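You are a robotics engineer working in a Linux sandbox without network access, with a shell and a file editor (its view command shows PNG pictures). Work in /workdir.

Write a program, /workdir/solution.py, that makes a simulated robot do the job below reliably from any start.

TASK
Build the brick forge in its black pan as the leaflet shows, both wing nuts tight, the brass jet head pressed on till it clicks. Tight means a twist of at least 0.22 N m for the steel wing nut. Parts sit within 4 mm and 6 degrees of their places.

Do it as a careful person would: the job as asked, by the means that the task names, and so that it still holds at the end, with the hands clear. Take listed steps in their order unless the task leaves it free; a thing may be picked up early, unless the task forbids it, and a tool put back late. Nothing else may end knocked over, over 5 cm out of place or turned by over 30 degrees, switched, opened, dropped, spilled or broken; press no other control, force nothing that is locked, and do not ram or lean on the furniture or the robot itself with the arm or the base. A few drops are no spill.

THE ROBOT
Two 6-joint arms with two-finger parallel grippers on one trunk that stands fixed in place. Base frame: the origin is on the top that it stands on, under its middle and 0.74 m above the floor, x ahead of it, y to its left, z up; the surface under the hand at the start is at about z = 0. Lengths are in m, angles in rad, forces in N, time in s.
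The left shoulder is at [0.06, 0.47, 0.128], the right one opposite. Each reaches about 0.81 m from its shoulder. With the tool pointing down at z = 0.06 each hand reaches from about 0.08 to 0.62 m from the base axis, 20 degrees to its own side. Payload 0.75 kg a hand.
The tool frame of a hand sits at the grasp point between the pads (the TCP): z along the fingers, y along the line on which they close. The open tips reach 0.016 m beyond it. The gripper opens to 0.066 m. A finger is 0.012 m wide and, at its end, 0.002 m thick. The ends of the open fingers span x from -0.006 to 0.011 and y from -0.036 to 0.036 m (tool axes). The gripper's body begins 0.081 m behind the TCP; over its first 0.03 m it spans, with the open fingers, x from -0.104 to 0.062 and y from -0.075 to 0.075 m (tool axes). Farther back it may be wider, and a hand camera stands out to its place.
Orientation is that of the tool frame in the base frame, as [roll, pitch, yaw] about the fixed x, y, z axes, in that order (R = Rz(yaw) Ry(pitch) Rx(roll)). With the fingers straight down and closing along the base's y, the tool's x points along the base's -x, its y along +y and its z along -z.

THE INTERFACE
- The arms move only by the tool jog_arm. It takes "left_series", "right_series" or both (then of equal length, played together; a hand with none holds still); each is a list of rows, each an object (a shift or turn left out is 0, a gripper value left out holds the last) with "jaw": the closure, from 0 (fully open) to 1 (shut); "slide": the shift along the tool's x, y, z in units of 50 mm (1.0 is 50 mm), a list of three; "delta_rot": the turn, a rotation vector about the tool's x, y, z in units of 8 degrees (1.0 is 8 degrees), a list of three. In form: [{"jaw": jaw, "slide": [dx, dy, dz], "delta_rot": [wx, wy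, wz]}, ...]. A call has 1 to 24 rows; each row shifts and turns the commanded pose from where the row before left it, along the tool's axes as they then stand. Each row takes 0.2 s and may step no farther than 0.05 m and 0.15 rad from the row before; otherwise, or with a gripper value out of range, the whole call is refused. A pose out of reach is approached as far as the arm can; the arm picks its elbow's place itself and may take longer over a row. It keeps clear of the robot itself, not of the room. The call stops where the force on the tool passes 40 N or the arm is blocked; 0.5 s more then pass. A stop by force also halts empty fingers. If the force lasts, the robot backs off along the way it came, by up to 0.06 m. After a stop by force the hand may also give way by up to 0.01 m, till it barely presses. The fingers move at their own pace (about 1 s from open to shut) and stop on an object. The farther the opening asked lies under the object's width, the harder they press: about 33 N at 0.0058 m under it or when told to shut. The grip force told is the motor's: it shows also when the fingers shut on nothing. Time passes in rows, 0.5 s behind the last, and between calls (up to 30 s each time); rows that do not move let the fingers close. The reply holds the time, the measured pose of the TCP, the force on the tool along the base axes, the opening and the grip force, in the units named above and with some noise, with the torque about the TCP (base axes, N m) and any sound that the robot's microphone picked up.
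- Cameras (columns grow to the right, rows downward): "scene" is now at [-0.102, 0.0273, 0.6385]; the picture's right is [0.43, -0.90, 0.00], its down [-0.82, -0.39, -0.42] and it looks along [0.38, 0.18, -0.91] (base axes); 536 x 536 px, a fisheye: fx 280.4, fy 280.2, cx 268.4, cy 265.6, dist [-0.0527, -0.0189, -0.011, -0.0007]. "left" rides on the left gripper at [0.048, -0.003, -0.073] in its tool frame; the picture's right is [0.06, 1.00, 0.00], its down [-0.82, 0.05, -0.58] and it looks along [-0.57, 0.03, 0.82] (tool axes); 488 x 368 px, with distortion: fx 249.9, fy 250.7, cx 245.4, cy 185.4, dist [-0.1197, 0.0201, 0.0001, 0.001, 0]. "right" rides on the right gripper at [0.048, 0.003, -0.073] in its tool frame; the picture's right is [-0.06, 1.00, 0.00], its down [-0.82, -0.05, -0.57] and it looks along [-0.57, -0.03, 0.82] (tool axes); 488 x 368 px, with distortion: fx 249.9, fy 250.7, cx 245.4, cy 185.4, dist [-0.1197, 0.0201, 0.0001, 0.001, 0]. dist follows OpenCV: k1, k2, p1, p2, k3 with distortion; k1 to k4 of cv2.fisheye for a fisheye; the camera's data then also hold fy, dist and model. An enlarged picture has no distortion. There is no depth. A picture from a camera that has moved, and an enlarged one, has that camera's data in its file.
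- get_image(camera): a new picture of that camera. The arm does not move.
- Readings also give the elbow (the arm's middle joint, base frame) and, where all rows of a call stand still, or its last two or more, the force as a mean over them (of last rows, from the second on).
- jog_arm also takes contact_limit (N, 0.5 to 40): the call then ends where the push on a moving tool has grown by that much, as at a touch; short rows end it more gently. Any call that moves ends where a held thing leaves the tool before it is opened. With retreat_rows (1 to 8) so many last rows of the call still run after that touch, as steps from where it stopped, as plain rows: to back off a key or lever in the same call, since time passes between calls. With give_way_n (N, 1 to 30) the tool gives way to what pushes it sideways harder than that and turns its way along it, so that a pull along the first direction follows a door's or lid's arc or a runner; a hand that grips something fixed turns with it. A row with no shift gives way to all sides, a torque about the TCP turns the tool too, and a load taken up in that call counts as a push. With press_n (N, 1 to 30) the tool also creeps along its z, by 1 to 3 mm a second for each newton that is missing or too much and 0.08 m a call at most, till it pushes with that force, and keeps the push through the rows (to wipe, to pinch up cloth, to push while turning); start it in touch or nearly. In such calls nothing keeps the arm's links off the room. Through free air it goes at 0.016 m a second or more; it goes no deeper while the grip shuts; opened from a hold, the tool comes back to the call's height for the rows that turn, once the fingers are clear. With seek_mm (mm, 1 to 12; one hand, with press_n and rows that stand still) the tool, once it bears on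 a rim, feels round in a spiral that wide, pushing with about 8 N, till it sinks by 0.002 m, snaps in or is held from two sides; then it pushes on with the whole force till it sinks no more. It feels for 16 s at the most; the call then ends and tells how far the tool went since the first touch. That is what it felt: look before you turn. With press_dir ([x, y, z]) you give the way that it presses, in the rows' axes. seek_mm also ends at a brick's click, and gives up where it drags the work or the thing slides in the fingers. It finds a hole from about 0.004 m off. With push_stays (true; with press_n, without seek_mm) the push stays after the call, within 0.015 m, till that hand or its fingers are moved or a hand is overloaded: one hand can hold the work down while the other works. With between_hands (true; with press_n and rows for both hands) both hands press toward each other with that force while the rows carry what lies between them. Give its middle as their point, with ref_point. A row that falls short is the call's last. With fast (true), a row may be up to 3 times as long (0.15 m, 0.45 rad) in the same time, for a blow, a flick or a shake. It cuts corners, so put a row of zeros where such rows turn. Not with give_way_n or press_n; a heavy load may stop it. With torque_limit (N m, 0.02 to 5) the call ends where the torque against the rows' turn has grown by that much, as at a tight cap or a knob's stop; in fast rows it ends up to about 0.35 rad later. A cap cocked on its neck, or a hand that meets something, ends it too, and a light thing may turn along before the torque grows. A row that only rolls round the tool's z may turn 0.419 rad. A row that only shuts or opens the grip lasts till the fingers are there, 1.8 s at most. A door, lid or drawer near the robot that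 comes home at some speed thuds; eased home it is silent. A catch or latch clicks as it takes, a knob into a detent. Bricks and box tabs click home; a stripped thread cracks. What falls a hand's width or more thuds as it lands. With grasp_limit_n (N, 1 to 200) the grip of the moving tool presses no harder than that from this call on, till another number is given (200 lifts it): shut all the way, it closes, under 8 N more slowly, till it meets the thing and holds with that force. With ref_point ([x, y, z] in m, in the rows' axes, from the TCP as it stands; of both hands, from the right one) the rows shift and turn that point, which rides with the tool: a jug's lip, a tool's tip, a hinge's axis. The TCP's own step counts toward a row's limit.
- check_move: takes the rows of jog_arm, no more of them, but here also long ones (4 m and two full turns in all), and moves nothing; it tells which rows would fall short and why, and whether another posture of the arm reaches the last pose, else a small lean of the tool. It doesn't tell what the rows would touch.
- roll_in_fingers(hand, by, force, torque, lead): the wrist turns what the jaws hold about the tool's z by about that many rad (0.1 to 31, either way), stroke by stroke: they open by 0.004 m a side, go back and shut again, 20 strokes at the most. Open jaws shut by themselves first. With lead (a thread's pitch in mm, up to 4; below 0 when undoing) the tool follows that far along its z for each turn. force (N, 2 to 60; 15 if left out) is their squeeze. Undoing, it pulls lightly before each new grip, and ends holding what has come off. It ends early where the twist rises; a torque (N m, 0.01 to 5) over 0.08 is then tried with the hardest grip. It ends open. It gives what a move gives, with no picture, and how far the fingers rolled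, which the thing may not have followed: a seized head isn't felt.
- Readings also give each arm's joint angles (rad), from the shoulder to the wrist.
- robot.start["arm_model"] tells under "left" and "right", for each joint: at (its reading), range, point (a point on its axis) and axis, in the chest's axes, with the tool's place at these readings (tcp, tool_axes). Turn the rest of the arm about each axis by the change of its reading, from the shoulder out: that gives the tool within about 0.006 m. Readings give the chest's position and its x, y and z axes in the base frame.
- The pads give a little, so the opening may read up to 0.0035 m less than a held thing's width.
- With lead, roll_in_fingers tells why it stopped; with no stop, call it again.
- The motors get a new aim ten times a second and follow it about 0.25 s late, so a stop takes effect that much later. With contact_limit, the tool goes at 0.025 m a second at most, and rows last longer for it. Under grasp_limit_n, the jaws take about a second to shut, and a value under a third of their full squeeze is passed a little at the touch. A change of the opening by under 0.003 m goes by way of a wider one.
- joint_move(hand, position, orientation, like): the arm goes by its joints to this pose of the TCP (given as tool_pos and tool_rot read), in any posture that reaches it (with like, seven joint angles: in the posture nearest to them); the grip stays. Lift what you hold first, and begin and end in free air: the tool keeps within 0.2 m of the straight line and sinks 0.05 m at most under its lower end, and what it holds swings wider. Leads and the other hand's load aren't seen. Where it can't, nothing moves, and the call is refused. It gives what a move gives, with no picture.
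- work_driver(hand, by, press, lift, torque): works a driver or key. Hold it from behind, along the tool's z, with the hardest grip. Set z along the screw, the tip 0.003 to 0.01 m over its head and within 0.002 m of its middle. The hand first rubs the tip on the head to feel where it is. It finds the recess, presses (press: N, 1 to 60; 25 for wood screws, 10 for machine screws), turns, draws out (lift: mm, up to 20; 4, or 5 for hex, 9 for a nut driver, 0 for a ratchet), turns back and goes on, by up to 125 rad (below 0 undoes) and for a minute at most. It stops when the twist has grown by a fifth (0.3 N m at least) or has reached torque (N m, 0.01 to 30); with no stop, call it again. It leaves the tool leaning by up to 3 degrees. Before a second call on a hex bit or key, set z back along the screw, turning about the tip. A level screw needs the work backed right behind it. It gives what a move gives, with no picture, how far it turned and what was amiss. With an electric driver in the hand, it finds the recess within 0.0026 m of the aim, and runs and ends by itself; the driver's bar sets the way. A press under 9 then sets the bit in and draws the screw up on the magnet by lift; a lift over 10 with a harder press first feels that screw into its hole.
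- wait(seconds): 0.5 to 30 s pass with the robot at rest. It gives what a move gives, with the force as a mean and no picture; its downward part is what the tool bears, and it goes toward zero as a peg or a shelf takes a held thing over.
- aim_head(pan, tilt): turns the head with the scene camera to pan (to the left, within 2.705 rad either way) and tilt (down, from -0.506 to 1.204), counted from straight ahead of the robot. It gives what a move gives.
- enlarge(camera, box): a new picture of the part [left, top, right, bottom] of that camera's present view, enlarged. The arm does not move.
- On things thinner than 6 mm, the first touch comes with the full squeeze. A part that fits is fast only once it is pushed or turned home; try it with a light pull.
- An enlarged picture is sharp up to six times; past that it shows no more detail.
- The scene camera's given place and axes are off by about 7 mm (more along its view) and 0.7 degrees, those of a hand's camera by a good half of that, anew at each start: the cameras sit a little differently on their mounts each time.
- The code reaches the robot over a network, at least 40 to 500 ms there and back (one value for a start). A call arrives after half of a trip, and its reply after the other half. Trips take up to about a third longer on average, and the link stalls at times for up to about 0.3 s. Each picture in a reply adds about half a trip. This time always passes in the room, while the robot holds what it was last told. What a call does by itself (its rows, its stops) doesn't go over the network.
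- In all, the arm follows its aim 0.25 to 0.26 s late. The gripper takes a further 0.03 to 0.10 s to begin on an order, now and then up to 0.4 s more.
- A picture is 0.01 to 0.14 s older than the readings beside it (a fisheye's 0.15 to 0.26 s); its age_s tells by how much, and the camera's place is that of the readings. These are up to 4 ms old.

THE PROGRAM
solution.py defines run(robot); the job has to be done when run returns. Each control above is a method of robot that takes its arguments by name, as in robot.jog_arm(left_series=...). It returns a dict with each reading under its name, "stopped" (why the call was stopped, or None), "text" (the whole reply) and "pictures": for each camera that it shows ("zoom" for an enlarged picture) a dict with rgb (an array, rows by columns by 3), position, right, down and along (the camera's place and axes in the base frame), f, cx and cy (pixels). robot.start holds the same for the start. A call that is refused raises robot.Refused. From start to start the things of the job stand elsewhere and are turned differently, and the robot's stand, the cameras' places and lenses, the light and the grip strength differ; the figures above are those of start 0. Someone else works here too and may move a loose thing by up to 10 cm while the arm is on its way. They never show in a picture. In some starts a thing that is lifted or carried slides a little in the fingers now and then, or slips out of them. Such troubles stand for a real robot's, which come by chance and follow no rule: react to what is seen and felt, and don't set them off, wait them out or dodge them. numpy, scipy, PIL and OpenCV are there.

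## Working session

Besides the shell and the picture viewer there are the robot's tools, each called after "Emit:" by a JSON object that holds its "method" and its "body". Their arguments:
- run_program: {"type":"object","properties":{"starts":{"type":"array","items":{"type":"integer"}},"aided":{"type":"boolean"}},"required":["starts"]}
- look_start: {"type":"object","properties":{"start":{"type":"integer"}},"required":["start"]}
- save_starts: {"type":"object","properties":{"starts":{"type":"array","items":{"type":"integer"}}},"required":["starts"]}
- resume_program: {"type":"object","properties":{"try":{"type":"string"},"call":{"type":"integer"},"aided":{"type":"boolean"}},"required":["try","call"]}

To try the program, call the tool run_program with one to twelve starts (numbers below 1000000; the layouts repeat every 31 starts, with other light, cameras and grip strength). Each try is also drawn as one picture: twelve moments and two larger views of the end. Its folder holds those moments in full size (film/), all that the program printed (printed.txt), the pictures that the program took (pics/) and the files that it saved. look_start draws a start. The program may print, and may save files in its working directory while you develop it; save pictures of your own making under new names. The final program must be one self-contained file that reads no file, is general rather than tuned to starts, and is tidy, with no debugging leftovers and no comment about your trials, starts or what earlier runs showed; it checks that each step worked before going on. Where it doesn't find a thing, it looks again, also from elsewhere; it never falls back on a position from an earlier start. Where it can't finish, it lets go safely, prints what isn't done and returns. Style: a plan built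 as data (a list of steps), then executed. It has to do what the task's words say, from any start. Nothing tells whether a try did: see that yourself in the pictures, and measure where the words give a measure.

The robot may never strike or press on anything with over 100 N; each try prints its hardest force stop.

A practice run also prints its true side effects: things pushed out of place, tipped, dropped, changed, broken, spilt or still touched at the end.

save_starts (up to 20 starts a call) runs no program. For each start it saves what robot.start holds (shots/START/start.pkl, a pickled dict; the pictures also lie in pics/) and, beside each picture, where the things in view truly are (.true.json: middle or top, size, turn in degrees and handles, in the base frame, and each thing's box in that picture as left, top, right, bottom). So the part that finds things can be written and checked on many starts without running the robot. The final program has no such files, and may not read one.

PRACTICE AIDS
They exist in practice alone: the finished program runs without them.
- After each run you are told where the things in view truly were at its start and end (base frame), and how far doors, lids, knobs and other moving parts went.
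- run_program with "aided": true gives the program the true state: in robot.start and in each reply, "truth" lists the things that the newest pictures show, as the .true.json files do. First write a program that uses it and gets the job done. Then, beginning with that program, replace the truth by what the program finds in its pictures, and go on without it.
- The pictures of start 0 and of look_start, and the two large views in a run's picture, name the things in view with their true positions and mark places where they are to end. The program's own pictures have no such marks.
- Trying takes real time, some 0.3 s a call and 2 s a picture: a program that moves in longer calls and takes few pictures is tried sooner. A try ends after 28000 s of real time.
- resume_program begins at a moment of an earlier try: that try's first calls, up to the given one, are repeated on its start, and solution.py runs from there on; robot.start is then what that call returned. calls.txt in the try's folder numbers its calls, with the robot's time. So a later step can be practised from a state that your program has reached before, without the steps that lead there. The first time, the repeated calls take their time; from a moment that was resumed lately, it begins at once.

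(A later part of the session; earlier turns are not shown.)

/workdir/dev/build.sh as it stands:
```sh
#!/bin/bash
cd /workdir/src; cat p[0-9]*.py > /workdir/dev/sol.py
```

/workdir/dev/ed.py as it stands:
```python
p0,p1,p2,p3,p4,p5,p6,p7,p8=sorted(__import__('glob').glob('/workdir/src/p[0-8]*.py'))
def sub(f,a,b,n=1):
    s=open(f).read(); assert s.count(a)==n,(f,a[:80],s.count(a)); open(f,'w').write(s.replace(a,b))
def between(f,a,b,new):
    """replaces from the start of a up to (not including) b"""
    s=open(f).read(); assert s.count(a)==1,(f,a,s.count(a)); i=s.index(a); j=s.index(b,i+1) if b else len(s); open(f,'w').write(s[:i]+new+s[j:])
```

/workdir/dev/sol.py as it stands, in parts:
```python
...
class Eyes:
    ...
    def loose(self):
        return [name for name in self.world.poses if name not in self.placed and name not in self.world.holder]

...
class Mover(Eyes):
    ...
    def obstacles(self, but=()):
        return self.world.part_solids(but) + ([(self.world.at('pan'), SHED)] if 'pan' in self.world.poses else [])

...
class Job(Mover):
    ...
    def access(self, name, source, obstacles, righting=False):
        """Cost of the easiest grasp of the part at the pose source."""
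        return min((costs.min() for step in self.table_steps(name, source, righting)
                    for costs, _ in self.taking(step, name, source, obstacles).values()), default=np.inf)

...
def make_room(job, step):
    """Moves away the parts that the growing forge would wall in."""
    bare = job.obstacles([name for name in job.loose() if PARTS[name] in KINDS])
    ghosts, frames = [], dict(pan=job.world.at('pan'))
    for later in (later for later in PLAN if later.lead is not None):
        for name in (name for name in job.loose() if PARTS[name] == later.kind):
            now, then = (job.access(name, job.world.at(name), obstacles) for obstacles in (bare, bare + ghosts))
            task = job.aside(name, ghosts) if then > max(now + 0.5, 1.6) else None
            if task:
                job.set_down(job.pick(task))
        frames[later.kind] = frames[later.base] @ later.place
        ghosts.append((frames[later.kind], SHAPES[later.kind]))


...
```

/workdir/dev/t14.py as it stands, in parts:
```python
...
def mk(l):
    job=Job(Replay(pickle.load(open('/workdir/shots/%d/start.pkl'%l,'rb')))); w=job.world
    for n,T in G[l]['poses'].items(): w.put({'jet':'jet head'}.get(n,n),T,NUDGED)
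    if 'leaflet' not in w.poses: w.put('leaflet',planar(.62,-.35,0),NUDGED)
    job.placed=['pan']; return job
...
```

```bash
cd /workdir; sed -n 401,800p src/p7*.py
```

```text
            rates = np.max([[self.rate(side, Ts, opening, obstacles) for opening in openings] for Ts in stops], 0) + [[0], [0.5]]
            rates += strain(side, backward(side, free @ tools), KINDS[step.kind].mass)
            again = sum(np.abs(tools - old.tool).max((1, 2)) < 0.2 for old in self.tried if (old.name, old.side) == (name, side))
            found[side] = costs + rates.min(0) + 0.25 * again, openings[rates.argmin(0)]
        return found

    def table_steps(self, name, source, righting=False):
        """For each grip that suits a part at the pose source, a Step that sets it down at the origin, as it lay or righted."""
        kind, number = PARTS[name], attitude(PARTS[name], source)
        return [Step('', None, kind, 'pan', RESTS[kind][grip.righted if righting else number], shift(z=0.02), 0.0,
                     TIPPING if righting else LEANS, k)
                for k, grip in enumerate(KINDS[kind].grips) if attitude(kind, grip.rest) == number]

    def access(self, name, source, obstacles, righting=False):
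        """Cost of the easiest grasp of the part at the pose source."""
        return min((costs.min() for step in self.table_steps(name, source, righting)
                    for costs, _ in self.taking(step, name, source, obstacles).values()), default=np.inf)

    def barred(self, side, T):
        """Whether the robot would not let the hand come to the tool pose T, so near to its own body."""
        if clearance(T[None], np.vstack([finger_points(OPEN), PALM_SKIN]), [(np.eye(4), TRUNK)], 0.06)[0] > 0.05:
            return False
        Ts = np.array([eased(side, T @ shift(z=-HOVER)), T, *(pose(p=0.006 * AROUND[[0, 1, 3, 4]]) @ T)])
        return self.arms[side].barred(backward(side, PARKED[side]), self.world.joints(side, Ts))

    def choose(self, step, name, source):
        """The best Task that takes the part from the pose source to the step's place, or None."""
        spec, base, tools, tasks = KINDS[step.kind], self.world.at(step.base), self.grasps(step)[0], []
        obstacles, free, grip = self.obstacles([name]), self.drawn_out(name, source), spec.grips[step.grip]
        for side, (costs, openings) in self.taking(step, name, source, obstacles).items():
            k = np.flatnonzero(np.isfinite(costs))
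            for i in range(spec.symmetry if len(k) else 0):
                place = step.place @ turn(Z, 2 * np.pi * i / spec.symmetry)
                there, before = base @ place @ tools[k], eased(side, base @ step.lead @ place @ tools[k])
                total = costs[k] + strain(side, backward(side, there), spec.mass) + np.max(
                    [self.rate(side, Ts, grip.width + 0.008, obstacles) for Ts in (there, before, eased(side, there @ shift(z=-0.04)))], 0)
                tasks += [Task(cost, name, side, openings[j], tools[j], step.base, place, step.lead, step.touch, step.place, grip)
                          for cost, j in zip(total, k) if np.isfinite(cost)]
        terrain = Terrain(obstacles, 0.8 * MARGINS[-1]) if tasks else None
        for task in sorted(tasks, key=lambda task: task.cost)[:12]:
            hand = np.vstack([finger_points(task.opening), PALM_SKIN])
            trips = ((free @ task.tool, eased(task.side, base @ task.lead @ task.place @ task.tool),
                      np.vstack([finger_points(grip.width), PALM_SKIN, apply(inv(task.tool), SKINS[step.kind])])),
                     (PARKED[task.side], eased(task.side, source @ task.tool @ shift(z=-HOVER)), hand))
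            if all(any(routes(task.side, *trip, terrain, MARGINS[-1])) for trip in trips) \
                    and not any(self.barred(task.side, T @ task.tool) for T in (source, base @ task.place)):
                return task
        return None

    def spots(self, name, rest, near, count):
        """Poses for a part in the attitude rest on roomy spots of the table, those near the given point first."""
        kind, pan = PARTS[name], self.world.at('pan')
        grid = np.mgrid[0.11:0.56:0.03, -0.36:0.37:0.03, 0:np.pi * (2 if attitude(kind, rest) else 1):np.pi / 4].reshape(3, -1).T
        Ts = pose(rot(grid[:, 2:] * Z), grid * (1, 1, 0)) @ rest
        room = clearance(Ts, SKINS[kind][::3], self.obstacles([name]) + [(pan @ shift(z=-0.02), SHAPES['pan'][:1])], 0.05)
        cost, found = np.where(room > 0.015, np.linalg.norm(grid[:, :2] - near[:2], axis=1) - 4 * room, np.inf), []
        while len(found) < count and np.isfinite(cost.min()):
            k = cost.argmin()
            found.append(Ts[k])
            cost += np.where(np.arange(len(grid)) == k, np.inf, 0.05 * (np.abs(grid - grid[k]).max(1) < 0.07))
        return found

    def detour(self, name, onward, righting=False):
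        """The best Task that sets the part down elsewhere on the table; its cost includes onward(its new pose)."""
        source, obstacles, best = self.world.at(name), self.obstacles([name]), []
        for step in self.table_steps(name, source, righting):
            tasks, middles = [], [self.spots(name, step.place, np.array([0.2, 0.2 * p[1]]), 16) for p in SHOULDERS.values()]
            if np.isfinite(min(costs.min() for costs, _ in self.taking(step, name, source, obstacles).values())):
                for T in itertools.chain(*zip(*middles)):
                    cost = onward(T)
                    task = self.choose(step._replace(place=inv(self.world.at('pan')) @ T), name, source) if np.isfinite(cost) else None
                    tasks += [task._replace(cost=task.cost + cost)] if task else []
                    if len(tasks) == 6:
                        break
            best += tasks
        return cheapest(best)

    def aside(self, name, ghosts=()):
        """The Task that takes a part to where it is easy to pick up again and leaves the ghosts room, or None."""
        obstacles = self.obstacles([name]) + list(ghosts)
        return self.detour(name, lambda T: self.access(name, T, obstacles))

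    def holds(self, name, side, tools, obstacles):
        """Cost of bringing the wide open hand to a part at each of these poses in its frame."""
        Ts = self.world.at(name) @ tools
        return np.maximum(self.rate(side, Ts, OPEN, obstacles), self.rate(side, eased(side, Ts @ shift(z=-HOVER)), OPEN, obstacles))

    def haul(self, name):
        """The best Drag that brings a far part within easy reach.  Taken aslant, the part tips to suit the pads."""
        kind, source, obstacles, drags = PARTS[name], self.world.at(name), self.obstacles([name]), []
        moves = np.array([planar(*(distance * rot(angle * Z)[:2, 0]), yaw) for distance in (0.03, 0.05, 0.07, 0.1)
                          for angle in np.arange(0, 360, 22.5) * DEG for yaw in np.arange(-40, 41, 20) * DEG])
        moves = [move for move in moves if clearance(line(source, source @ move), SKINS[kind][::3], obstacles, 0.01).min() > 0.008]
        for side, yaw, lean in itertools.product(self.arms if moves else (), (0, np.pi), np.array([0, 20, -20]) * DEG):
            def hold(roll):
                return shift(z=KINDS[kind].grips[0].height - 0.003) @ turn(X, roll) @ tool_pose(0 * Z, yaw, lean)

            costs = self.holds(name, side, hold(ROLLS), self.obstacles()) + 2 * np.abs(ROLLS) + abs(lean)
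            roll = ROLLS[costs.argmin()]
            ends = np.array(moves) @ hold(roll.clip(-10 * DEG, 10 * DEG))
            costs = costs.min() + self.rate(side, source @ ends, OPEN, obstacles)
            drags += [(cost + np.abs(untwist(move)) @ (3, 3, 0, 0, 0, 0.2), move, Drag(0, name, side, OPEN, hold(roll), end))
                      for cost, move, end in zip(costs, moves, ends) if np.isfinite(cost)]
        return cheapest(drag._replace(cost=1 + cost + self.access(name, source @ move, obstacles), path=line(drag.tool, drag.path, 0.004))
                        for cost, move, drag in sorted(drags, key=lambda row: row[0])[:60])

    def pry(self, name):
        """The Drag that levers a wedged part out from under the plate by its free end, or first a Task that makes room for that."""
        kind, source, pan = PARTS[name], self.world.at(name), self.world.at('pan')
        jam = SKINS[kind][SHAPES['pan'][0].gap(apply(inv(pan) @ source, SKINS[kind]).T).argmin()] * (1, 1, 0)
        end = -np.sign(jam[0]) * (SHAPES[kind][0].half[0] - 0.018) * (not KINDS[kind].round) * X
        sense = np.sign(np.cross(end - jam, jam - apply(inv(source), pan[:3, 3]))[2])
        swing = pose(p=jam) @ turn(Z, sense * np.arange(1, 31) * 1.5 * DEG) @ pose(p=-jam)
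        ghosts = [(source @ T, SHAPES[kind]) for T in swing[::-6]]
        for other in (other for other in self.loose() if other != name and PARTS[other] in KINDS):
            if clearance(self.world.at(other)[None], SKINS[PARTS[other]], ghosts, 0.05)[0] < 0.045:
                return self.aside(other, ghosts)
        tools = tool_pose(end + (KINDS[kind].grips[0].height - 0.004) * Z, np.array([0, np.pi]))
        return cheapest(Drag(cost, name, side, OPEN, tool, swing @ tool) for side in self.arms
                        for tool, cost in zip(tools, self.holds(name, side, tools, self.obstacles([name]))
                                              + self.rate(side, source @ swing[-1] @ tools, OPEN, [])))

    def preliminary(self, step, name):
        """The Task or Drag that has to come first where the step cannot be done, or not well, with the part as it lies."""
        source, obstacles = self.world.at(name), self.obstacles([name])

        def onward(T):
            if attitude(step.kind, T):
                return self.access(name, T, obstacles, righting=True) + 1
            return getattr(self.choose(step, name, T), 'cost', np.inf) + 0.3

        access, fallen = self.access(name, source, obstacles), attitude(step.kind, source)
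        tasks = [self.haul(name)] if access > 2 and not fallen else []
        if np.isfinite(access):
            return cheapest(tasks + [fallen and self.detour(name, onward, righting=True) or self.detour(name, onward)])
        return cheapest(tasks + [self.aside(other) for other in self.loose() if other != name and PARTS[other] in KINDS
                                 and np.isfinite(self.access(name, source, self.obstacles([name, other])))])

    def fetch(self, step):
        """Picks up a part for the step.  First it may be freed, dragged, set down elsewhere or righted, or a neighbour be moved."""
        for rounds in range(7):
            names = [name for name in self.loose() if PARTS[name] == step.kind]
            direct = cheapest(self.choose(step, name, self.world.at(name)) for name in names)
            task = self.pry(self.wedged) if self.wedged in names else None
            if not task and direct and (rounds or direct.cost < 1.6):
                return self.pick(direct)
            task = task or cheapest([direct] + [self.preliminary(step, name) for name in names])
            if not task:
                break
            if task is direct:
                return self.pick(direct)
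            self.drag(task) if isinstance(task, Drag) else self.set_down(self.pick(task))
        raise Trouble(f'no {step.kind} can be reached' if names else f'no {step.kind} is in sight')

    def unsteadiness(self, name, T):
        """The doubt about a part that was last seen at T: it may lie askew unless it rests on the bare table."""
        kind = PARTS[name]
        under, propped = ground(kind, T), clearance(T[None], SKINS[kind], [(self.world.at('pan'), HOLDER)])[0] < 0.005
        return PROPPED if propped or under[2, 3] > 0.005 or tilt(under) > 3 * DEG else FALLEN if attitude(kind, T) else NUDGED

    def reach_for(self, task):
        """Brings the open fingers around a part, by sight."""
        world, name, side = self.world, task.name, task.side
        planned = world.at(name) @ task.tool
        self.park(OTHER[side])
        self.arms[side].grip(task.opening)
        self.travel(side, planned @ shift(z=-HOVER))
        world.loosen(name, self.unsteadiness(name, world.at(name)))
        self.expect(side, name)
        if attitude(PARTS[name], world.at(name)):
            self.see_lying(side, name)
        if np.abs(apply(planned, PALM_SKIN) - apply(world.at(name) @ task.tool, PALM_SKIN)).max() > 0.025:
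            raise Trouble(f'the {name} lies otherwise than it seemed from afar')
        for other in self.vacated([other for other in self.loose() if other != name]):
            raise Trouble(f'the {other} has been moved')
        for back, tolerance in ((0.035, 0.0015), (0, 0.001)):
            self.bring(side, world.at(name) @ task.tool @ shift(z=-back), tolerance)
            fit = self.study(self.hand_view(side), [name]).get(name)
            if not fit or fit.share < 0.55:
                self.expect(side, name)

    def drag(self, task):
        name, side, arm = task.name, task.side, self.arms[task.side]
        self.reach_for(task)
        path, self.wedged = self.world.at(name) @ task.path, None
        self.world.forget(name)
        arm.grip(0)
        self.follow(side, eased(side, path), free=False)
        arm.unload()
        arm.grip(OPEN)
        self.move(side, self.world.tool(side) @ shift(z=-HOVER), 0.008)
        self.seek(side, name, path[-1, :3, 3])

    def pick(self, task):
        self.tried.append(task)
        self.widths[task.name] = task.grip.width
        self.reach_for(task)
        self.close_on(task)
        self.slide_out(task)
        self.arms[task.side].load = KINDS[PARTS[task.name]].mass
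        self.move(task.side, shift(z=0.015) @ self.world.tool(task.side), 0.005)
        self.check_hold(task)
        return task

    def slide_out(self, task):
        """Draws a gripped part along the table until nothing is over it."""
        for beyond in (0.004, 0.01, 0.016, 0.022):
            source, tool = self.world.at(task.name), self.world.tool(task.side)
            way = (self.drawn_out(task.name, source) - source)[:3, 3]
            if not way.any():
                return
            for T in line(tool, pose(p=way + beyond * unit(way)) @ tool, 0.008):
                self.follow(task.side, eased(task.side, T[None]), free=False)
                if np.linalg.norm(self.arms[task.side].force[:2]) > WEDGED:
                    self.wedged = task.name
                    raise Trouble(f'the {task.name} is wedged under the pan')
            self.check_hold(task)
        raise Trouble(f'the {task.name} does not come out from under the pan')

    def close_on(self, task):
        world, name, arm = self.world, task.name, self.arms[task.side]
        arm.grip(0)
        arm.rest()
        if not self.grips(name, task.side):
            world.forget(name)
            raise Trouble(f'the fingers did not close on the {name}')
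        world.hand_over(name, task.side)
        pads = inv(task.grip.rest) @ shift(z=task.grip.height - PAD)
        world.poses[name] = world.poses[name] @ pads @ turn(X, task.grip.roll) @ inv(pads)
        world.loosen(name, spread(1.2, 1 + 10 * abs(task.grip.roll)))

    def grips(self, name, side):
        return -0.005 < self.arms[side].opening - self.widths[name] < 0.003

    def check_hold(self, task, also=()):
        """Measures anew how the part sits between the pads."""
        name, unchanged, A = task.name, self.world.belief(), adjoint(inv(self.world.poses[task.name]))
        for doubt in (A @ SLIDE @ A.T + spread(0, 3 * Z) * KINDS[PARTS[name]].round, spread(0.3, 0.3)):
            self.world.loosen(name, doubt)
            if self.grips(name, task.side) and self.look(task.side, name, also):
                return
            self.world.believe(unchanged)
        raise Trouble(f'the {name} does not sit in the hand as it did')

    def see_in_hand(self, name, side):
        """Finds out how a part sits between the pads if it has slid or swung far."""
        world, held = self.world, self.world.poses[name]
        views = [self.hand_view(side), self.scene_view(apply(world.tool(side), 0.1 * AROUND))]

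        def score(T):
            world.poses[name] = T
            near, far = (world.measure(view, name, need=np.inf) for view in views)
            return sum(fit.count * (fit.share - 0.5) for fit in (near, far) if fit) - 20 * (not near)

        least, A = max(score(held), 0) + 10, adjoint(inv(held))
        world.loosen(name, A @ SLIDE @ A.T)
        Ts = [turn(Y, angle) @ pose(p=-slid * held[:3, 2]) @ held for angle in np.arange(-72, 73, 12) * DEG for slid in (0, 0.01)]
        scores = [score(T) for T in Ts]
        world.poses[name] = Ts[np.argmax(scores)] if max(scores) > least else held
        for view in views if max(scores) > least else ():
            self.study(view, [name])

    def tool_for(self, task, by=np.eye(4)):
        """The tool pose that has the held part at its place, moved by a motion in the frame of its base."""
        return self.world.at(task.base) @ by @ task.place @ inv(self.world.poses[task.name])

    def offset(self, task):
        """The shift of the part's middle from its place, and the turn, in the axes of the place."""
        middle = shift(*SHAPES[PARTS[task.name]][0].middle)
        error = untwist(inv(self.world.at(task.base) @ task.place @ middle) @ self.world.at(task.name) @ middle)
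        return error[:3], error[3:] * (1, 1, KINDS[PARTS[task.name]].symmetry == 2)

    def lower(self, task, press=0.002):
        """Carries the held part over its place, lines it up and lets it down until it bears or clicks.

        A part that lands on a rim is lined up again where it stands, and after that with other aims.
        """
        side, arm = task.side, self.arms[task.side]
        self.travel(side, self.tool_for(task, task.lead))
        self.check_hold(task, ['pan'])
        self.bring(side, self.tool_for(task, task.lead), 0.002)
        arm.clicked = False
        for aim in AIMS:
            height = task.touch + 0.004
            self.bring(side, self.tool_for(task, shift(z=height + 0.006)), 0.001)
            if not self.look(side, task.name, ['pan']):
                self.check_hold(task, ['pan'])
            for _ in range(2):
                self.bring(side, self.tool_for(task, shift(*aim, height)), 0.0006)
                self.move(side, self.tool_for(task, shift(*aim, -press)), 0.003, free=False)
                if self.offset(task)[0][2] > 0.0015 and not arm.clicked:
                    self.move(side, self.tool_for(task, shift(*aim, -press - 0.003)), 0.003, free=False)
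                    self.check_hold(task, ['pan'])
                height = self.offset(task)[0][2]
                if height < 0.0025 or arm.clicked:
                    return
        raise Trouble(f'the {task.name} does not go down into its place')

    def let_go(self, name, side, opening):
        self.world.hand_over(name, None)
        self.arms[side].unload()
        self.arms[side].grip(opening)

    def release(self, name, side):
        self.let_go(name, side, self.widths[name] + 0.008)
        self.arms[side].rest()
        self.world.loosen(name, spread(2, 2))
        self.move(side, self.world.tool(side) @ shift(z=-0.05), 0.008)

    def set_down(self, task):
        """Puts a held part on a spot of the table."""
        self.travel(task.side, self.tool_for(task, task.lead))
        self.check_hold(task)
        self.bring(task.side, self.tool_for(task, shift(z=0.005)), 0.002)
        self.move(task.side, self.tool_for(task, shift(z=-0.003)), 0.002, free=False)
        self.release(task.name, task.side)
        self.world.seat(task.name, task.base, task.spot, self.unsteadiness(task.name, self.world.at(task.base) @ task.spot))
        self.expect(task.side, task.name)

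    def sits(self, task):
        shifted, turned = self.offset(task)
        return np.linalg.norm(shifted[:2]) < 0.0037 and shifted[2] < 0.003 and np.linalg.norm(turned) < 5 * DEG

    def confirm(self, task):
        """Looks whether the part that was let go sits in its place."""
        if not self.look(task.side, task.name, ['pan']) or not self.sits(task):
            raise Trouble(f'the {task.name} is not seen in its place')

    def arrived(self, step):
        """The Task of a part that has come to sit in the step's place although the attempt broke off, or None."""
        world, task = self.world, self.tried[-1]
        goal = world.at(step.base) @ step.place
        if PARTS[task.name] != step.kind or task.name in world.poses and np.linalg.norm((world.at(task.name) - goal)[:3, 3]) > 0.04:
            return None
        view = self.scene_view(np.vstack([self.outline(['pan']), apply(goal, SKINS[step.kind])]))
        self.study(view, self.placed)
        before, found = world.belief(), []
        for yaw in np.arange(0, 180, 20) * DEG if step.kind == 'nut' else (0, np.pi):
            world.believe(before)
            world.seat(task.name, step.base, step.place @ turn(Z, yaw), PROPPED)
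            fit = world.measure(view, task.name)
            found.append((fit.share if fit else 0, world.belief()))
        share, belief = max(found, key=lambda row: row[0])
        world.believe(belief if share > 0.65 else before)
        if share > 0.65:
            yaw = heading(inv(goal) @ world.at(task.name))
            task = task._replace(base=step.base, place=step.place @ turn(Z, yaw if step.kind == 'nut' else yaw - wrap(yaw, np.pi)))
            return task if self.sits(task) and (step.kind != 'jet' or self.arms[task.side].clicked) else None
        return None

    def recover(self):
        """After a trouble: frees the hands safely and looks again."""
        for side, arm in self.arms.items():
            arm.rest()
            for name in self.held(side):
                if name in self.placed:
                    self.let_go(name, side, OPEN)
                elif self.grips(name, side):
                    self.put_away(name, side)
                else:
                    self.world.forget(name)
                    arm.load = 0
            if np.linalg.norm(self.world.tool(side)[:3, 3] - PARKED[side][:3, 3]) > 0.06:
                arm.grip(min(arm.opening + 0.008, OPEN))
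                back = eased(side, self.world.tool(side) @ shift(z=-0.04))
                if within_reach(side, back):
                    self.move(side, back, 0.008)
        self.survey()

    def put_away(self, name, side):
        """Sets a held part down: straight down if it is just over the table, else on the nearest spot that suits the hand."""
        self.see_in_hand(name, side)
        kind, now, tool = PARTS[name], self.world.at(name), inv(self.world.poses[name])
        height = apply(now, SKINS[kind])[:, 2].min()
        goal = shift(z=-height) @ now @ tool
        if height > 0.02:
            rest = RESTS[kind][attitude(kind, now)]
            lean = unit(np.cross(now[2, :3], rest[2, :3])) * np.arccos(min(now[2, :3] @ rest[2, :3], 1))
            for share, T, yaw in itertools.product((0, 0.5, 1), self.spots(name, rest, now[:3, 3], 80), (0, np.pi)):
                goal = pose(p=T[:3, 3] * (1, 1, 0)) @ turn(Z, yaw) @ lying(kind, pose(T[:3, :3] @ rot(share * lean))) @ tool
                if self.rate(side, np.array([goal, shift(z=0.02) @ goal]), self.widths[name] + 0.02, self.obstacles([name])).max() < 0.5:
                    break
            else:
                raise Trouble(f'no room for the {name}')
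            self.travel(side, shift(z=0.02) @ goal)
            self.bring(side, shift(z=0.005) @ goal, 0.002)
        self.move(side, shift(z=-0.003) @ goal, 0.002, free=False)
        self.release(name, side)
        self.world.forget(name)
```

```bash
cd /workdir; cat dev/t14.py; cat dev/drops.py; cat dev/run_full.py; cat dev/harness.py
```

```text
from dv import *
import sys
G=pickle.load(open('/workdir/dev/survey_truth.pkl','rb'))
def mk(l):
    job=Job(Replay(pickle.load(open('/workdir/shots/%d/start.pkl'%l,'rb')))); w=job.world
    for n,T in G[l]['poses'].items(): w.put({'jet':'jet head'}.get(n,n),T,NUDGED)
    if 'leaflet' not in w.poses: w.put('leaflet',planar(.62,-.35,0),NUDGED)
    job.placed=['pan']; return job
def dry(job):
    w=job.world; out=[]
    def desc(t):
        gs=[gravity(t.side,backward(t.side,T@t.tool),KINDS[PARTS[t.name]].mass)[1] for T in (job.drawn_out(t.name,w.at(t.name)),w.at(t.base)@t.place)]
        return '%s%.0f(%.1f%s%s)'%(t.side[0].upper(),-np.arcsin(t.tool[2,0])/DEG,t.cost,'n' if t.opening<t.grip.width+.009 else '',' g%.1f/%.1f'%tuple(gs) if max(gs)>10.3 else '')
    def pick(t):
        d=job.drawn_out(t.name,w.at(t.name))[:2,3]-w.at(t.name)[:2,3]
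        out.append(desc(t)+(' out%s'%(d*1e3).round() if d.any() else '')); return t
    def set_down(t):
        out.append('[%s]>%s>'%(t.name,(w.at(t.base)@t.place)[:2,3])); w.put(t.name,w.at(t.base)@t.spot,NUDGED)
    def drag(t):
        M=t.path[-1]; r=Rotation.from_matrix((t.tool@DOWN)[:3,:3]).as_euler('ZYX'); T=w.at(t.name); e=T@M@inv(t.tool); c=(T@M@shift(z=.07))[:3,3]
        out.append('DRAG[%s]%s(%.1f) %s>%s '%(t.name,t.side[0],t.cost,(r/DEG).round(),(T@M)[:2,3])); job.wedged=None
        h=(T@M@inv(t.tool))[:3,0]; p=(T@M)[:3,3]-((T@planar(0,0,np.arctan2(h[1],h[0])-heading(T)))[:3,:3]@t.tool[:3,3])
        w.put(t.name,planar(p[0],p[1],np.arctan2(h[1],h[0])),NUDGED)
    job.pick=pick; job.set_down=set_down; job.drag=drag
    if abs(w.at('tile')[:2,3]-(.37,.148)).max()<.01: job.wedged='tile'
    make_room(job,None)
    for step in PLAN:
        if step.lead is None: continue
        out.append(' | '+step.kind+' ')
        try: n=job.fetch(step._replace(place=DOOR_LEANING) if step.kind=='door' else step).name
        except Trouble: out.append('NONE'); n=[n for n in job.loose() if PARTS[n]==step.kind][0]
        w.put(n,w.at(step.base)@step.place,NUDGED); job.placed.append(n)
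    return ''.join(out)
if __name__=='__main__':
  for l in map(int,sys.argv[1:]):
    t0=time.time(); s=dry(mk(l)); print(l,'%.0fs'%(time.time()-t0),s,flush=True)
"""practice only: lets parts fall on their way, to develop the recovery on"""
from harness import *
class D: rows=None; side=None; rng=None; had=set(); job=None; name=None
def dropping(chance,stop=None):
    run=full(stop=stop)
    pick=Job.pick; follow=Arm.follow; carry=sol.carry_out
    def pick3(s,t):
        if D.rng is None: D.rng=np.random.default_rng(int(abs(s.robot.start['right_tool_pos'][0]*7919+s.robot.start['left_tool_pos'][1]*104729)*1e3)+chance.get('seed',0))
        D.rows=None; r=pick(s,t); key=len(s.done)
        if t.touch and key not in D.had:
            D.had.add(key)
            if D.rng.random()<chance.get(PARTS[t.name],0): D.rows,D.side,D.job,D.name=int(D.rng.integers(0,55)),t.side,s,t.name
        return r
    def follow3(a,qs,free=True,**k):
        if D.rows is None or a.side!=D.side or D.name not in D.job.world.holder or not free: return follow(a,qs,free,**k)
        if D.rows>=len(qs): D.rows-=len(qs); return follow(a,qs,free,**k)
        n,D.rows=D.rows,None; w=D.job.world
        rows=a.rows_to(qs[:n+3]+a.lag(qs[:n+3],0)+a.bias)
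        for r in rows[n:]: r['jaw']=float(max(1-(D.job.widths[D.name]+.005)/OPEN,0))
        a.jog(rows); at=w.at(D.name)[:3,3].round(3).tolist(); a.jog([dict(jaw=1.)]); a.rest(1.5)
        a.command,a.way,a.bias,a.synced=a.q+a.lag(a.q,0),np.zeros(6),np.zeros(6),False
        tr=[(t['centre'],t['tilt']) for t in D.job.robot.get_image(camera='scene').get('truth',[]) if t['name'] in KIND and KIND[t['name']][0]==PARTS[D.name]]
        sol.print('DROP',D.name,'from',at,'to',tr)
        return 'dropped'
    def carry3(job,step):
        try: carry(job,step)
        except Trouble as e:
            if step.kind in (None,'tile','back','wall','roof'): raise
            sol.print('FAILED',e); job.done.append(None)
            try: job.recover()
            except Trouble: pass
    def carry4(job,step):
        if step.kind=='jet' and 'tube' not in job.placed or step.kind=='nut' and step.lead is None and not any(t and np.allclose(t.place[:2,3],step.place[:2,3]) for t in job.done):
            job.done.append(None)
        else: carry3(job,step)
    Job.pick=pick3; Arm.follow=follow3; sol.carry_out=carry4
    return run
import sys; sys.path.insert(0,'/workdir/dev')
from harness import *
run=full()
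"""wraps the robot for logging; saves overlays and job states"""
import sys; sys.path.insert(0,'/workdir/dev')
from dv import *
import builtins, traceback
class Log:
    f=None; n=0; t=0; recs=[]
def log(*a):
    if Log.f is None: Log.f=open('log.txt','w')
    builtins.print('[%d %.0f]'%(Log.n,Log.t),*a,file=Log.f,flush=True)
sol.print=log
class Wrap:
    def __init__(s,robot): s._r=robot; s.start=robot.start; s.Refused=robot.Refused; s.truth=robot.start.get('truth')
    def __getattr__(s,name):
        f=getattr(s._r,name)
        def g(**k):
            r=f(**k); Log.n+=1; Log.t=r.get('time_s',Log.t)
            if r.get('truth'): s.truth=r['truth']
            if r.get('stopped'): log('STOPPED',r['stopped'])
            Log.recs.append((Log.n,name,k,{a:b for a,b in r.items() if a!='pictures'}))
            for ln in r['text'].split('\n'):
                if any(w in ln.lower() for w in ('sound','heard','click','thud','crack','short')): log('TEXT',ln[:200])
            return r
        return g
MM=np.r_[[1e3]*3,[1/DEG]*3]
def patch(save=True):
    study=Job.study
    def study2(s,view,names,*a,**k):
        w=s.world
        if save: snapshot(s,view,names)
        fits=study(s,view,names,*a,**k)
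        log('look',view.camera,*['| %s %.2f/%d %s'%(n,f.share,f.count,(f.motion*MM).round(1).tolist() if f.share>.3 and np.abs(f.motion*MM).max()>1 else '') for n,f in fits.items()],vs_truth(s,names[-1]) if names[-1]!='pan' else '')
        if save: cv2.imwrite('v%04d.jpg'%Log.n,overlay(w,view,names,hands=False)[...,::-1])
        return fits
    Job.study=study2
    follow=Arm.follow; Log.moves=[]
    def follow2(s,qs,free=True,**k):
        q0=s.q.copy(); r=follow(s,qs,free,**k)
        Log.moves.append(dict(n=Log.n,side=s.side,q0=q0,aim=np.array(qs)[-1],q=s.q.copy(),cmd=s.command.copy(),way=s.way.copy(),load=s.load,free=free,stop=r,bias=s.bias.copy(),rows=len(qs)))
        e=untwist(inv(pose(p=forward(s.side,s.q)[-1][:3,3]))@forward(s.side,qs[-1])[-1]@inv(pose(forward(s.side,s.q)[-1][:3,:3])))*MM
        log('  mv',s.side,len(qs),'err',e.round(1).tolist(),'F',s.force.tolist(),'' if free else 'contact'); return r
    Arm.follow=follow2
def snapshot(job,view,names):
    r=job.robot; attach(job,None); rgb=view.rgb; lens=job.lens; job.lens={k:v for k,v in lens.items() if k!='rgb'}
    view.rgb=cv2.imencode('.jpg',rgb,[cv2.IMWRITE_JPEG_QUALITY,98,cv2.IMWRITE_JPEG_SAMPLING_FACTOR,cv2.IMWRITE_JPEG_SAMPLING_FACTOR_444])[1]
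    pickle.dump((job,view,names),open('s%04d.pkl'%Log.n,'wb')); view.rgb=rgb; attach(job,r)
def snap(run,n):
    job,view,names=pickle.load(open(min(glob.glob('/workdir/runs/%s*'%run),key=len)+'/s%04d.pkl'%n,'rb')); view.rgb=cv2.imdecode(view.rgb,1); view.T=job.world.at(view.camera); return job,view,names
def checkpoint(job,tag):
    r=job.robot; attach(job,None)
    pickle.dump((job,Log.n),open('state_%s.pkl'%tag,'wb')); attach(job,r); log('CHECKPOINT',tag)
def attach(job,r):
    job.robot=job.world.robot=r
    for a in job.arms.values(): a.robot=r; a.reply={k:v for k,v in a.reply.items() if k!='pictures'}
def restore(path,r):
    job,Log.n=pickle.load(open(path,'rb')); attach(job,r); return job
def guarded(f):
    def run(robot):
        t=time.process_time(); t0=time.strftime('%H:%M:%S')
        try: f(Wrap(robot))
        except Exception: log(traceback.format_exc()); builtins.print(traceback.format_exc()[-600:])
        pickle.dump((Log.recs,getattr(Log,'moves',None)),open('recs.pkl','wb')); builtins.print('cpu %.0f sim %.0f calls %d wall %s-%s'%(time.process_time()-t,Log.t,Log.n,t0,time.strftime('%H:%M:%S')))
    return run
def aided_start(robot):
    job=Job(robot); w=job.world
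    put_truth(w,robot.start['truth'])
    return job

def full(resume=None,stop=None):
    """the whole program with a log; resume=(run,tag) goes on from a checkpoint"""
    patch(); carry=sol.carry_out
    def carry2(job,step):
        if stop is not None and len(job.done)>=stop: raise SystemError('stop')
        log('STEP',step.title)
        try: carry(job,step)
        except Trouble as e:
            if 'tighten' not in step.title: raise
            sol.print('FAILED',e); job.done.append(None); job.recover()
        checkpoint(job,len(job.done))
        t=job.done[-1]
        if t: o=job.offset(t); log('OFFSET',t.name,(o[0]*1e3).round(1).tolist(),(o[1]/DEG).round(1).tolist(),job.turned)
    sol.carry_out=carry2
    pick=Job.pick
    def pick2(s,t):
        log('PICK',t.name,t.side,'cost %.1f lean %.0f open %.3f'%(t.cost,np.arcsin(t.tool[2,0])/DEG,t.opening),'at',s.world.at(t.name)[:3,3].round(3).tolist(),'%.0f'%(heading(s.world.at(t.name))/DEG)); return pick(s,t)
    Job.pick=pick2
    drag=Job.drag
    def drag2(s,t):
        log('PICK DRAG',t.name,t.side,'cost %.1f'%t.cost,'at',s.world.at(t.name)[:3,3].round(3).tolist()); return drag(s,t)
    Job.drag=drag2
    def pr(*a): log('PRINT',*a); builtins.print('[%d]'%Log.n,*a)
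    sol.print=pr
    def go(robot):
        if not resume: return sol.run(robot)
        job=restore(min(glob.glob('/workdir/runs/%s*'%resume[0]),key=len)+'/state_%s.pkl'%resume[1],robot)
        for a in job.arms.values(): a.read(robot.start)
        job.frames={s:(0,0,488,368) for s in job.arms}
        for step in sol.PLAN[len(job.done):]: sol.carry_out(job,step)
        for side in job.arms: job.park(side)
    return guarded(go)
def vs_truth(job,name):
    tr=getattr(job.robot,'truth',None)
    c=[t for t in tr or [] if t['name'] in KIND and KIND[t['name']][0]==PARTS[name]]
    if not c or name not in job.world.poses: return ''
    pts=apply(job.world.at(name),np.vstack([s.edges[0] for s in SHAPES[PARTS[name]]])); loc=np.vstack([s.edges[0] for s in SHAPES[PARTS[name]]])
    mid=apply(job.world.at(name),(loc.max(0)+loc.min(0))/2); t=min(c,key=lambda t:np.linalg.norm(mid-t['centre']))
    return ' TRUE d%s tilt %s/%.0f'%(((mid-t['centre'])*1e3).round().astype(int).tolist(),t['tilt'],tilt(job.world.at(name))/DEG)
_recs={}
def rundir(run): return min(glob.glob('/workdir/runs/%s*'%run),key=len)
def recs(run):
    if run not in _recs: _recs[run]=pickle.load(open(rundir(run)+'/recs.pkl','rb'))[0]
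    return _recs[run]
def pic(run,n):
    """the View of the enlarge call n"""
    es=[r for r in recs(run) if r[1]=='enlarge']; k=[r[0] for r in es].index(n)
    f=sorted(glob.glob(rundir(run)+'/pics/*_zoom.png'),key=lambda f:int(os.path.basename(f).split('_')[0]))[k]
    p=json.load(open(f[:-3]+'json')); p['rgb']=cv2.imread(f)[...,::-1].copy(); return View(es[k][2]['camera'],p)
```

```bash
cd /workdir/dev; export OMP_NUM_THREADS=1 OPENBLAS_NUM_THREADS=1; cat > t40.py <<'E'
from t14 import *
for l in map(int,sys.argv[1:]):
    job=mk(l); w=job.world
    bare = job.obstacles([name for name in job.loose() if PARTS[name] in KINDS])
    ghosts, frames = [], dict(pan=job.world.at('pan')); out=[]
    for later in (later for later in PLAN if later.lead is not None):
        for name in (name for name in job.loose() if PARTS[name] == later.kind):
            now, then = (job.access(name, job.world.at(name), obstacles) for obstacles in (bare, bare + ghosts))
            if then>now+.1 or then>1.3: out.append('%s %s %.2f>%.2f'%(name,w.at(name)[:2,3].round(3),now,then))
        frames[later.kind] = frames[later.base] @ later.place
        ghosts.append((frames[later.kind], SHAPES[later.kind]))
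    print(l,out,flush=True)
E
timeout 550 python t40.py $(seq 0 30)
```

```text
0 ['jet head [ 0.23 -0.06] 0.58>0.97']
1 ['tube [ 0.4  -0.17] 0.00>0.35', 'door [ 0.22 -0.06] 0.00>0.65']
2 []
3 ['first nut [0.17 0.09] 0.30>0.53', 'first nut [0.17 0.09] 0.30>0.53']
4 []
5 []
6 []
7 []
8 ['first nut [0.4  0.14] 0.63>0.98']
9 []
10 []
11 ['jet head [ 0.13 -0.36] 1.43>1.43']
12 []
13 []
14 ['jet head [ 0.34 -0.17] 1.86>2.00']
15 []
16 ['second nut [0.28 0.15] 0.00>0.25', 'second nut [0.28 0.15] 0.00>0.25']
17 []
18 []
19 []
20 ['back wall [0.61 0.06] inf>inf', 'jet head [ 0.34 -0.13] 0.87>1.29']
21 []
22 ['back wall [0.61 0.15] inf>inf']
23 ['door [ 0.21 -0.03] 0.00>0.39']
24 ['first nut [0.33 0.12] 0.93>1.10']
25 []
26 ['first nut [0.5  0.02] 1.87>1.93', 'first nut [0.5  0.02] 1.87>1.99']
27 ['door [0.22 0.03] 0.02>2.05']
28 ['back wall [0.62 0.14] 3.82>3.82', 'jet head [ 0.07 -0.33] 2.67>2.67']
29 []
30 ['second nut [0.36 0.15] 0.65>0.89', 'second nut [0.36 0.15] 0.65>0.89', 'tube [ 0.38 -0.24] 0.30>0.64', 'jet head [ 0.37 -0.12] 1.12>1.55']
```

```bash
cd /workdir/dev; export OMP_NUM_THREADS=1 OPENBLAS_NUM_THREADS=1; timeout 250 python t14.py 14 26; python - <<'E'
from ed import *
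sub(p8,"then > max(now + 0.5, 1.6)","then > max(now + 0.05, 1.6)")
E
bash build.sh 2>/dev/null || (cd ..; bash dev/build.sh); timeout 300 python t14.py 14 26
```

```text
14 82s  | tile R0(1.0) | back L41(1.5 g5.6/10.7) | wall L0(0.9)[first wall]>[ 0.17 -0.06]>R20(0.6) | wall L20(0.6) | roof R20(0.3) | nut L0(0.8) | nut L10(0.6)[second nut]>[ 0.2  -0.09]>R0(0.1) | tube R20(0.3) | jet R41(2.2) out[ -6. -10.] | door R0(1.0)
26 38s  | tile L0(1.5)[tile]>[0.17 0.09]>R20(1.2) | back L41(1.5 g5.6/10.7) | wall L0(0.9)[first wall]>[0.17 0.09]>R20(0.6) | wall L10(0.6) | roof R20(0.3) | nut L0(0.8) | nut L26(2.5)[first nut]>[0.17 0.03]>R0(0.1) | tube R20(0.3) | jet R20(1.1) | door R0(1.0)
14 75s R0(1.9) out[ -6. -10.][jet head]>[ 0.11 -0.03]> | tile R10(1.2) | back L41(1.5 g5.6/10.7) | wall L0(0.9)[first wall]>[ 0.2  -0.06]>R20(0.6) | wall L20(0.6) | roof R20(0.3) | nut L0(0.8) | nut L10(0.6)[second nut]>[ 0.2  -0.09]>R0(0.1) | tube R20(0.3) | jet R20(0.5) | door R0(1.0)
26 78s L19(1.9n)[first nut]>[0.2  0.18]> | tile L0(1.3)[tile]>[0.17 0.03]>R0(1.0) | back L41(1.5 g5.6/10.7) | wall L0(0.9)[first wall]>[0.2  0.09]>R20(0.6) | wall L10(0.6) | roof R20(0.3) | nut L0(0.8) | nut L0(0.4)[second nut]>[0.17 0.03]>R0(0.1) | tube R20(0.3) | jet R20(1.1) | door R0(1.0)
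```

```bash
cd /workdir; cp dev/run_full.py solution.py; pkill -f t39.py; cp -r src /tmp/src_039; df -h . | tail -1
```

```text
/dev/vda        252G  7.5G   74G  10% /
```

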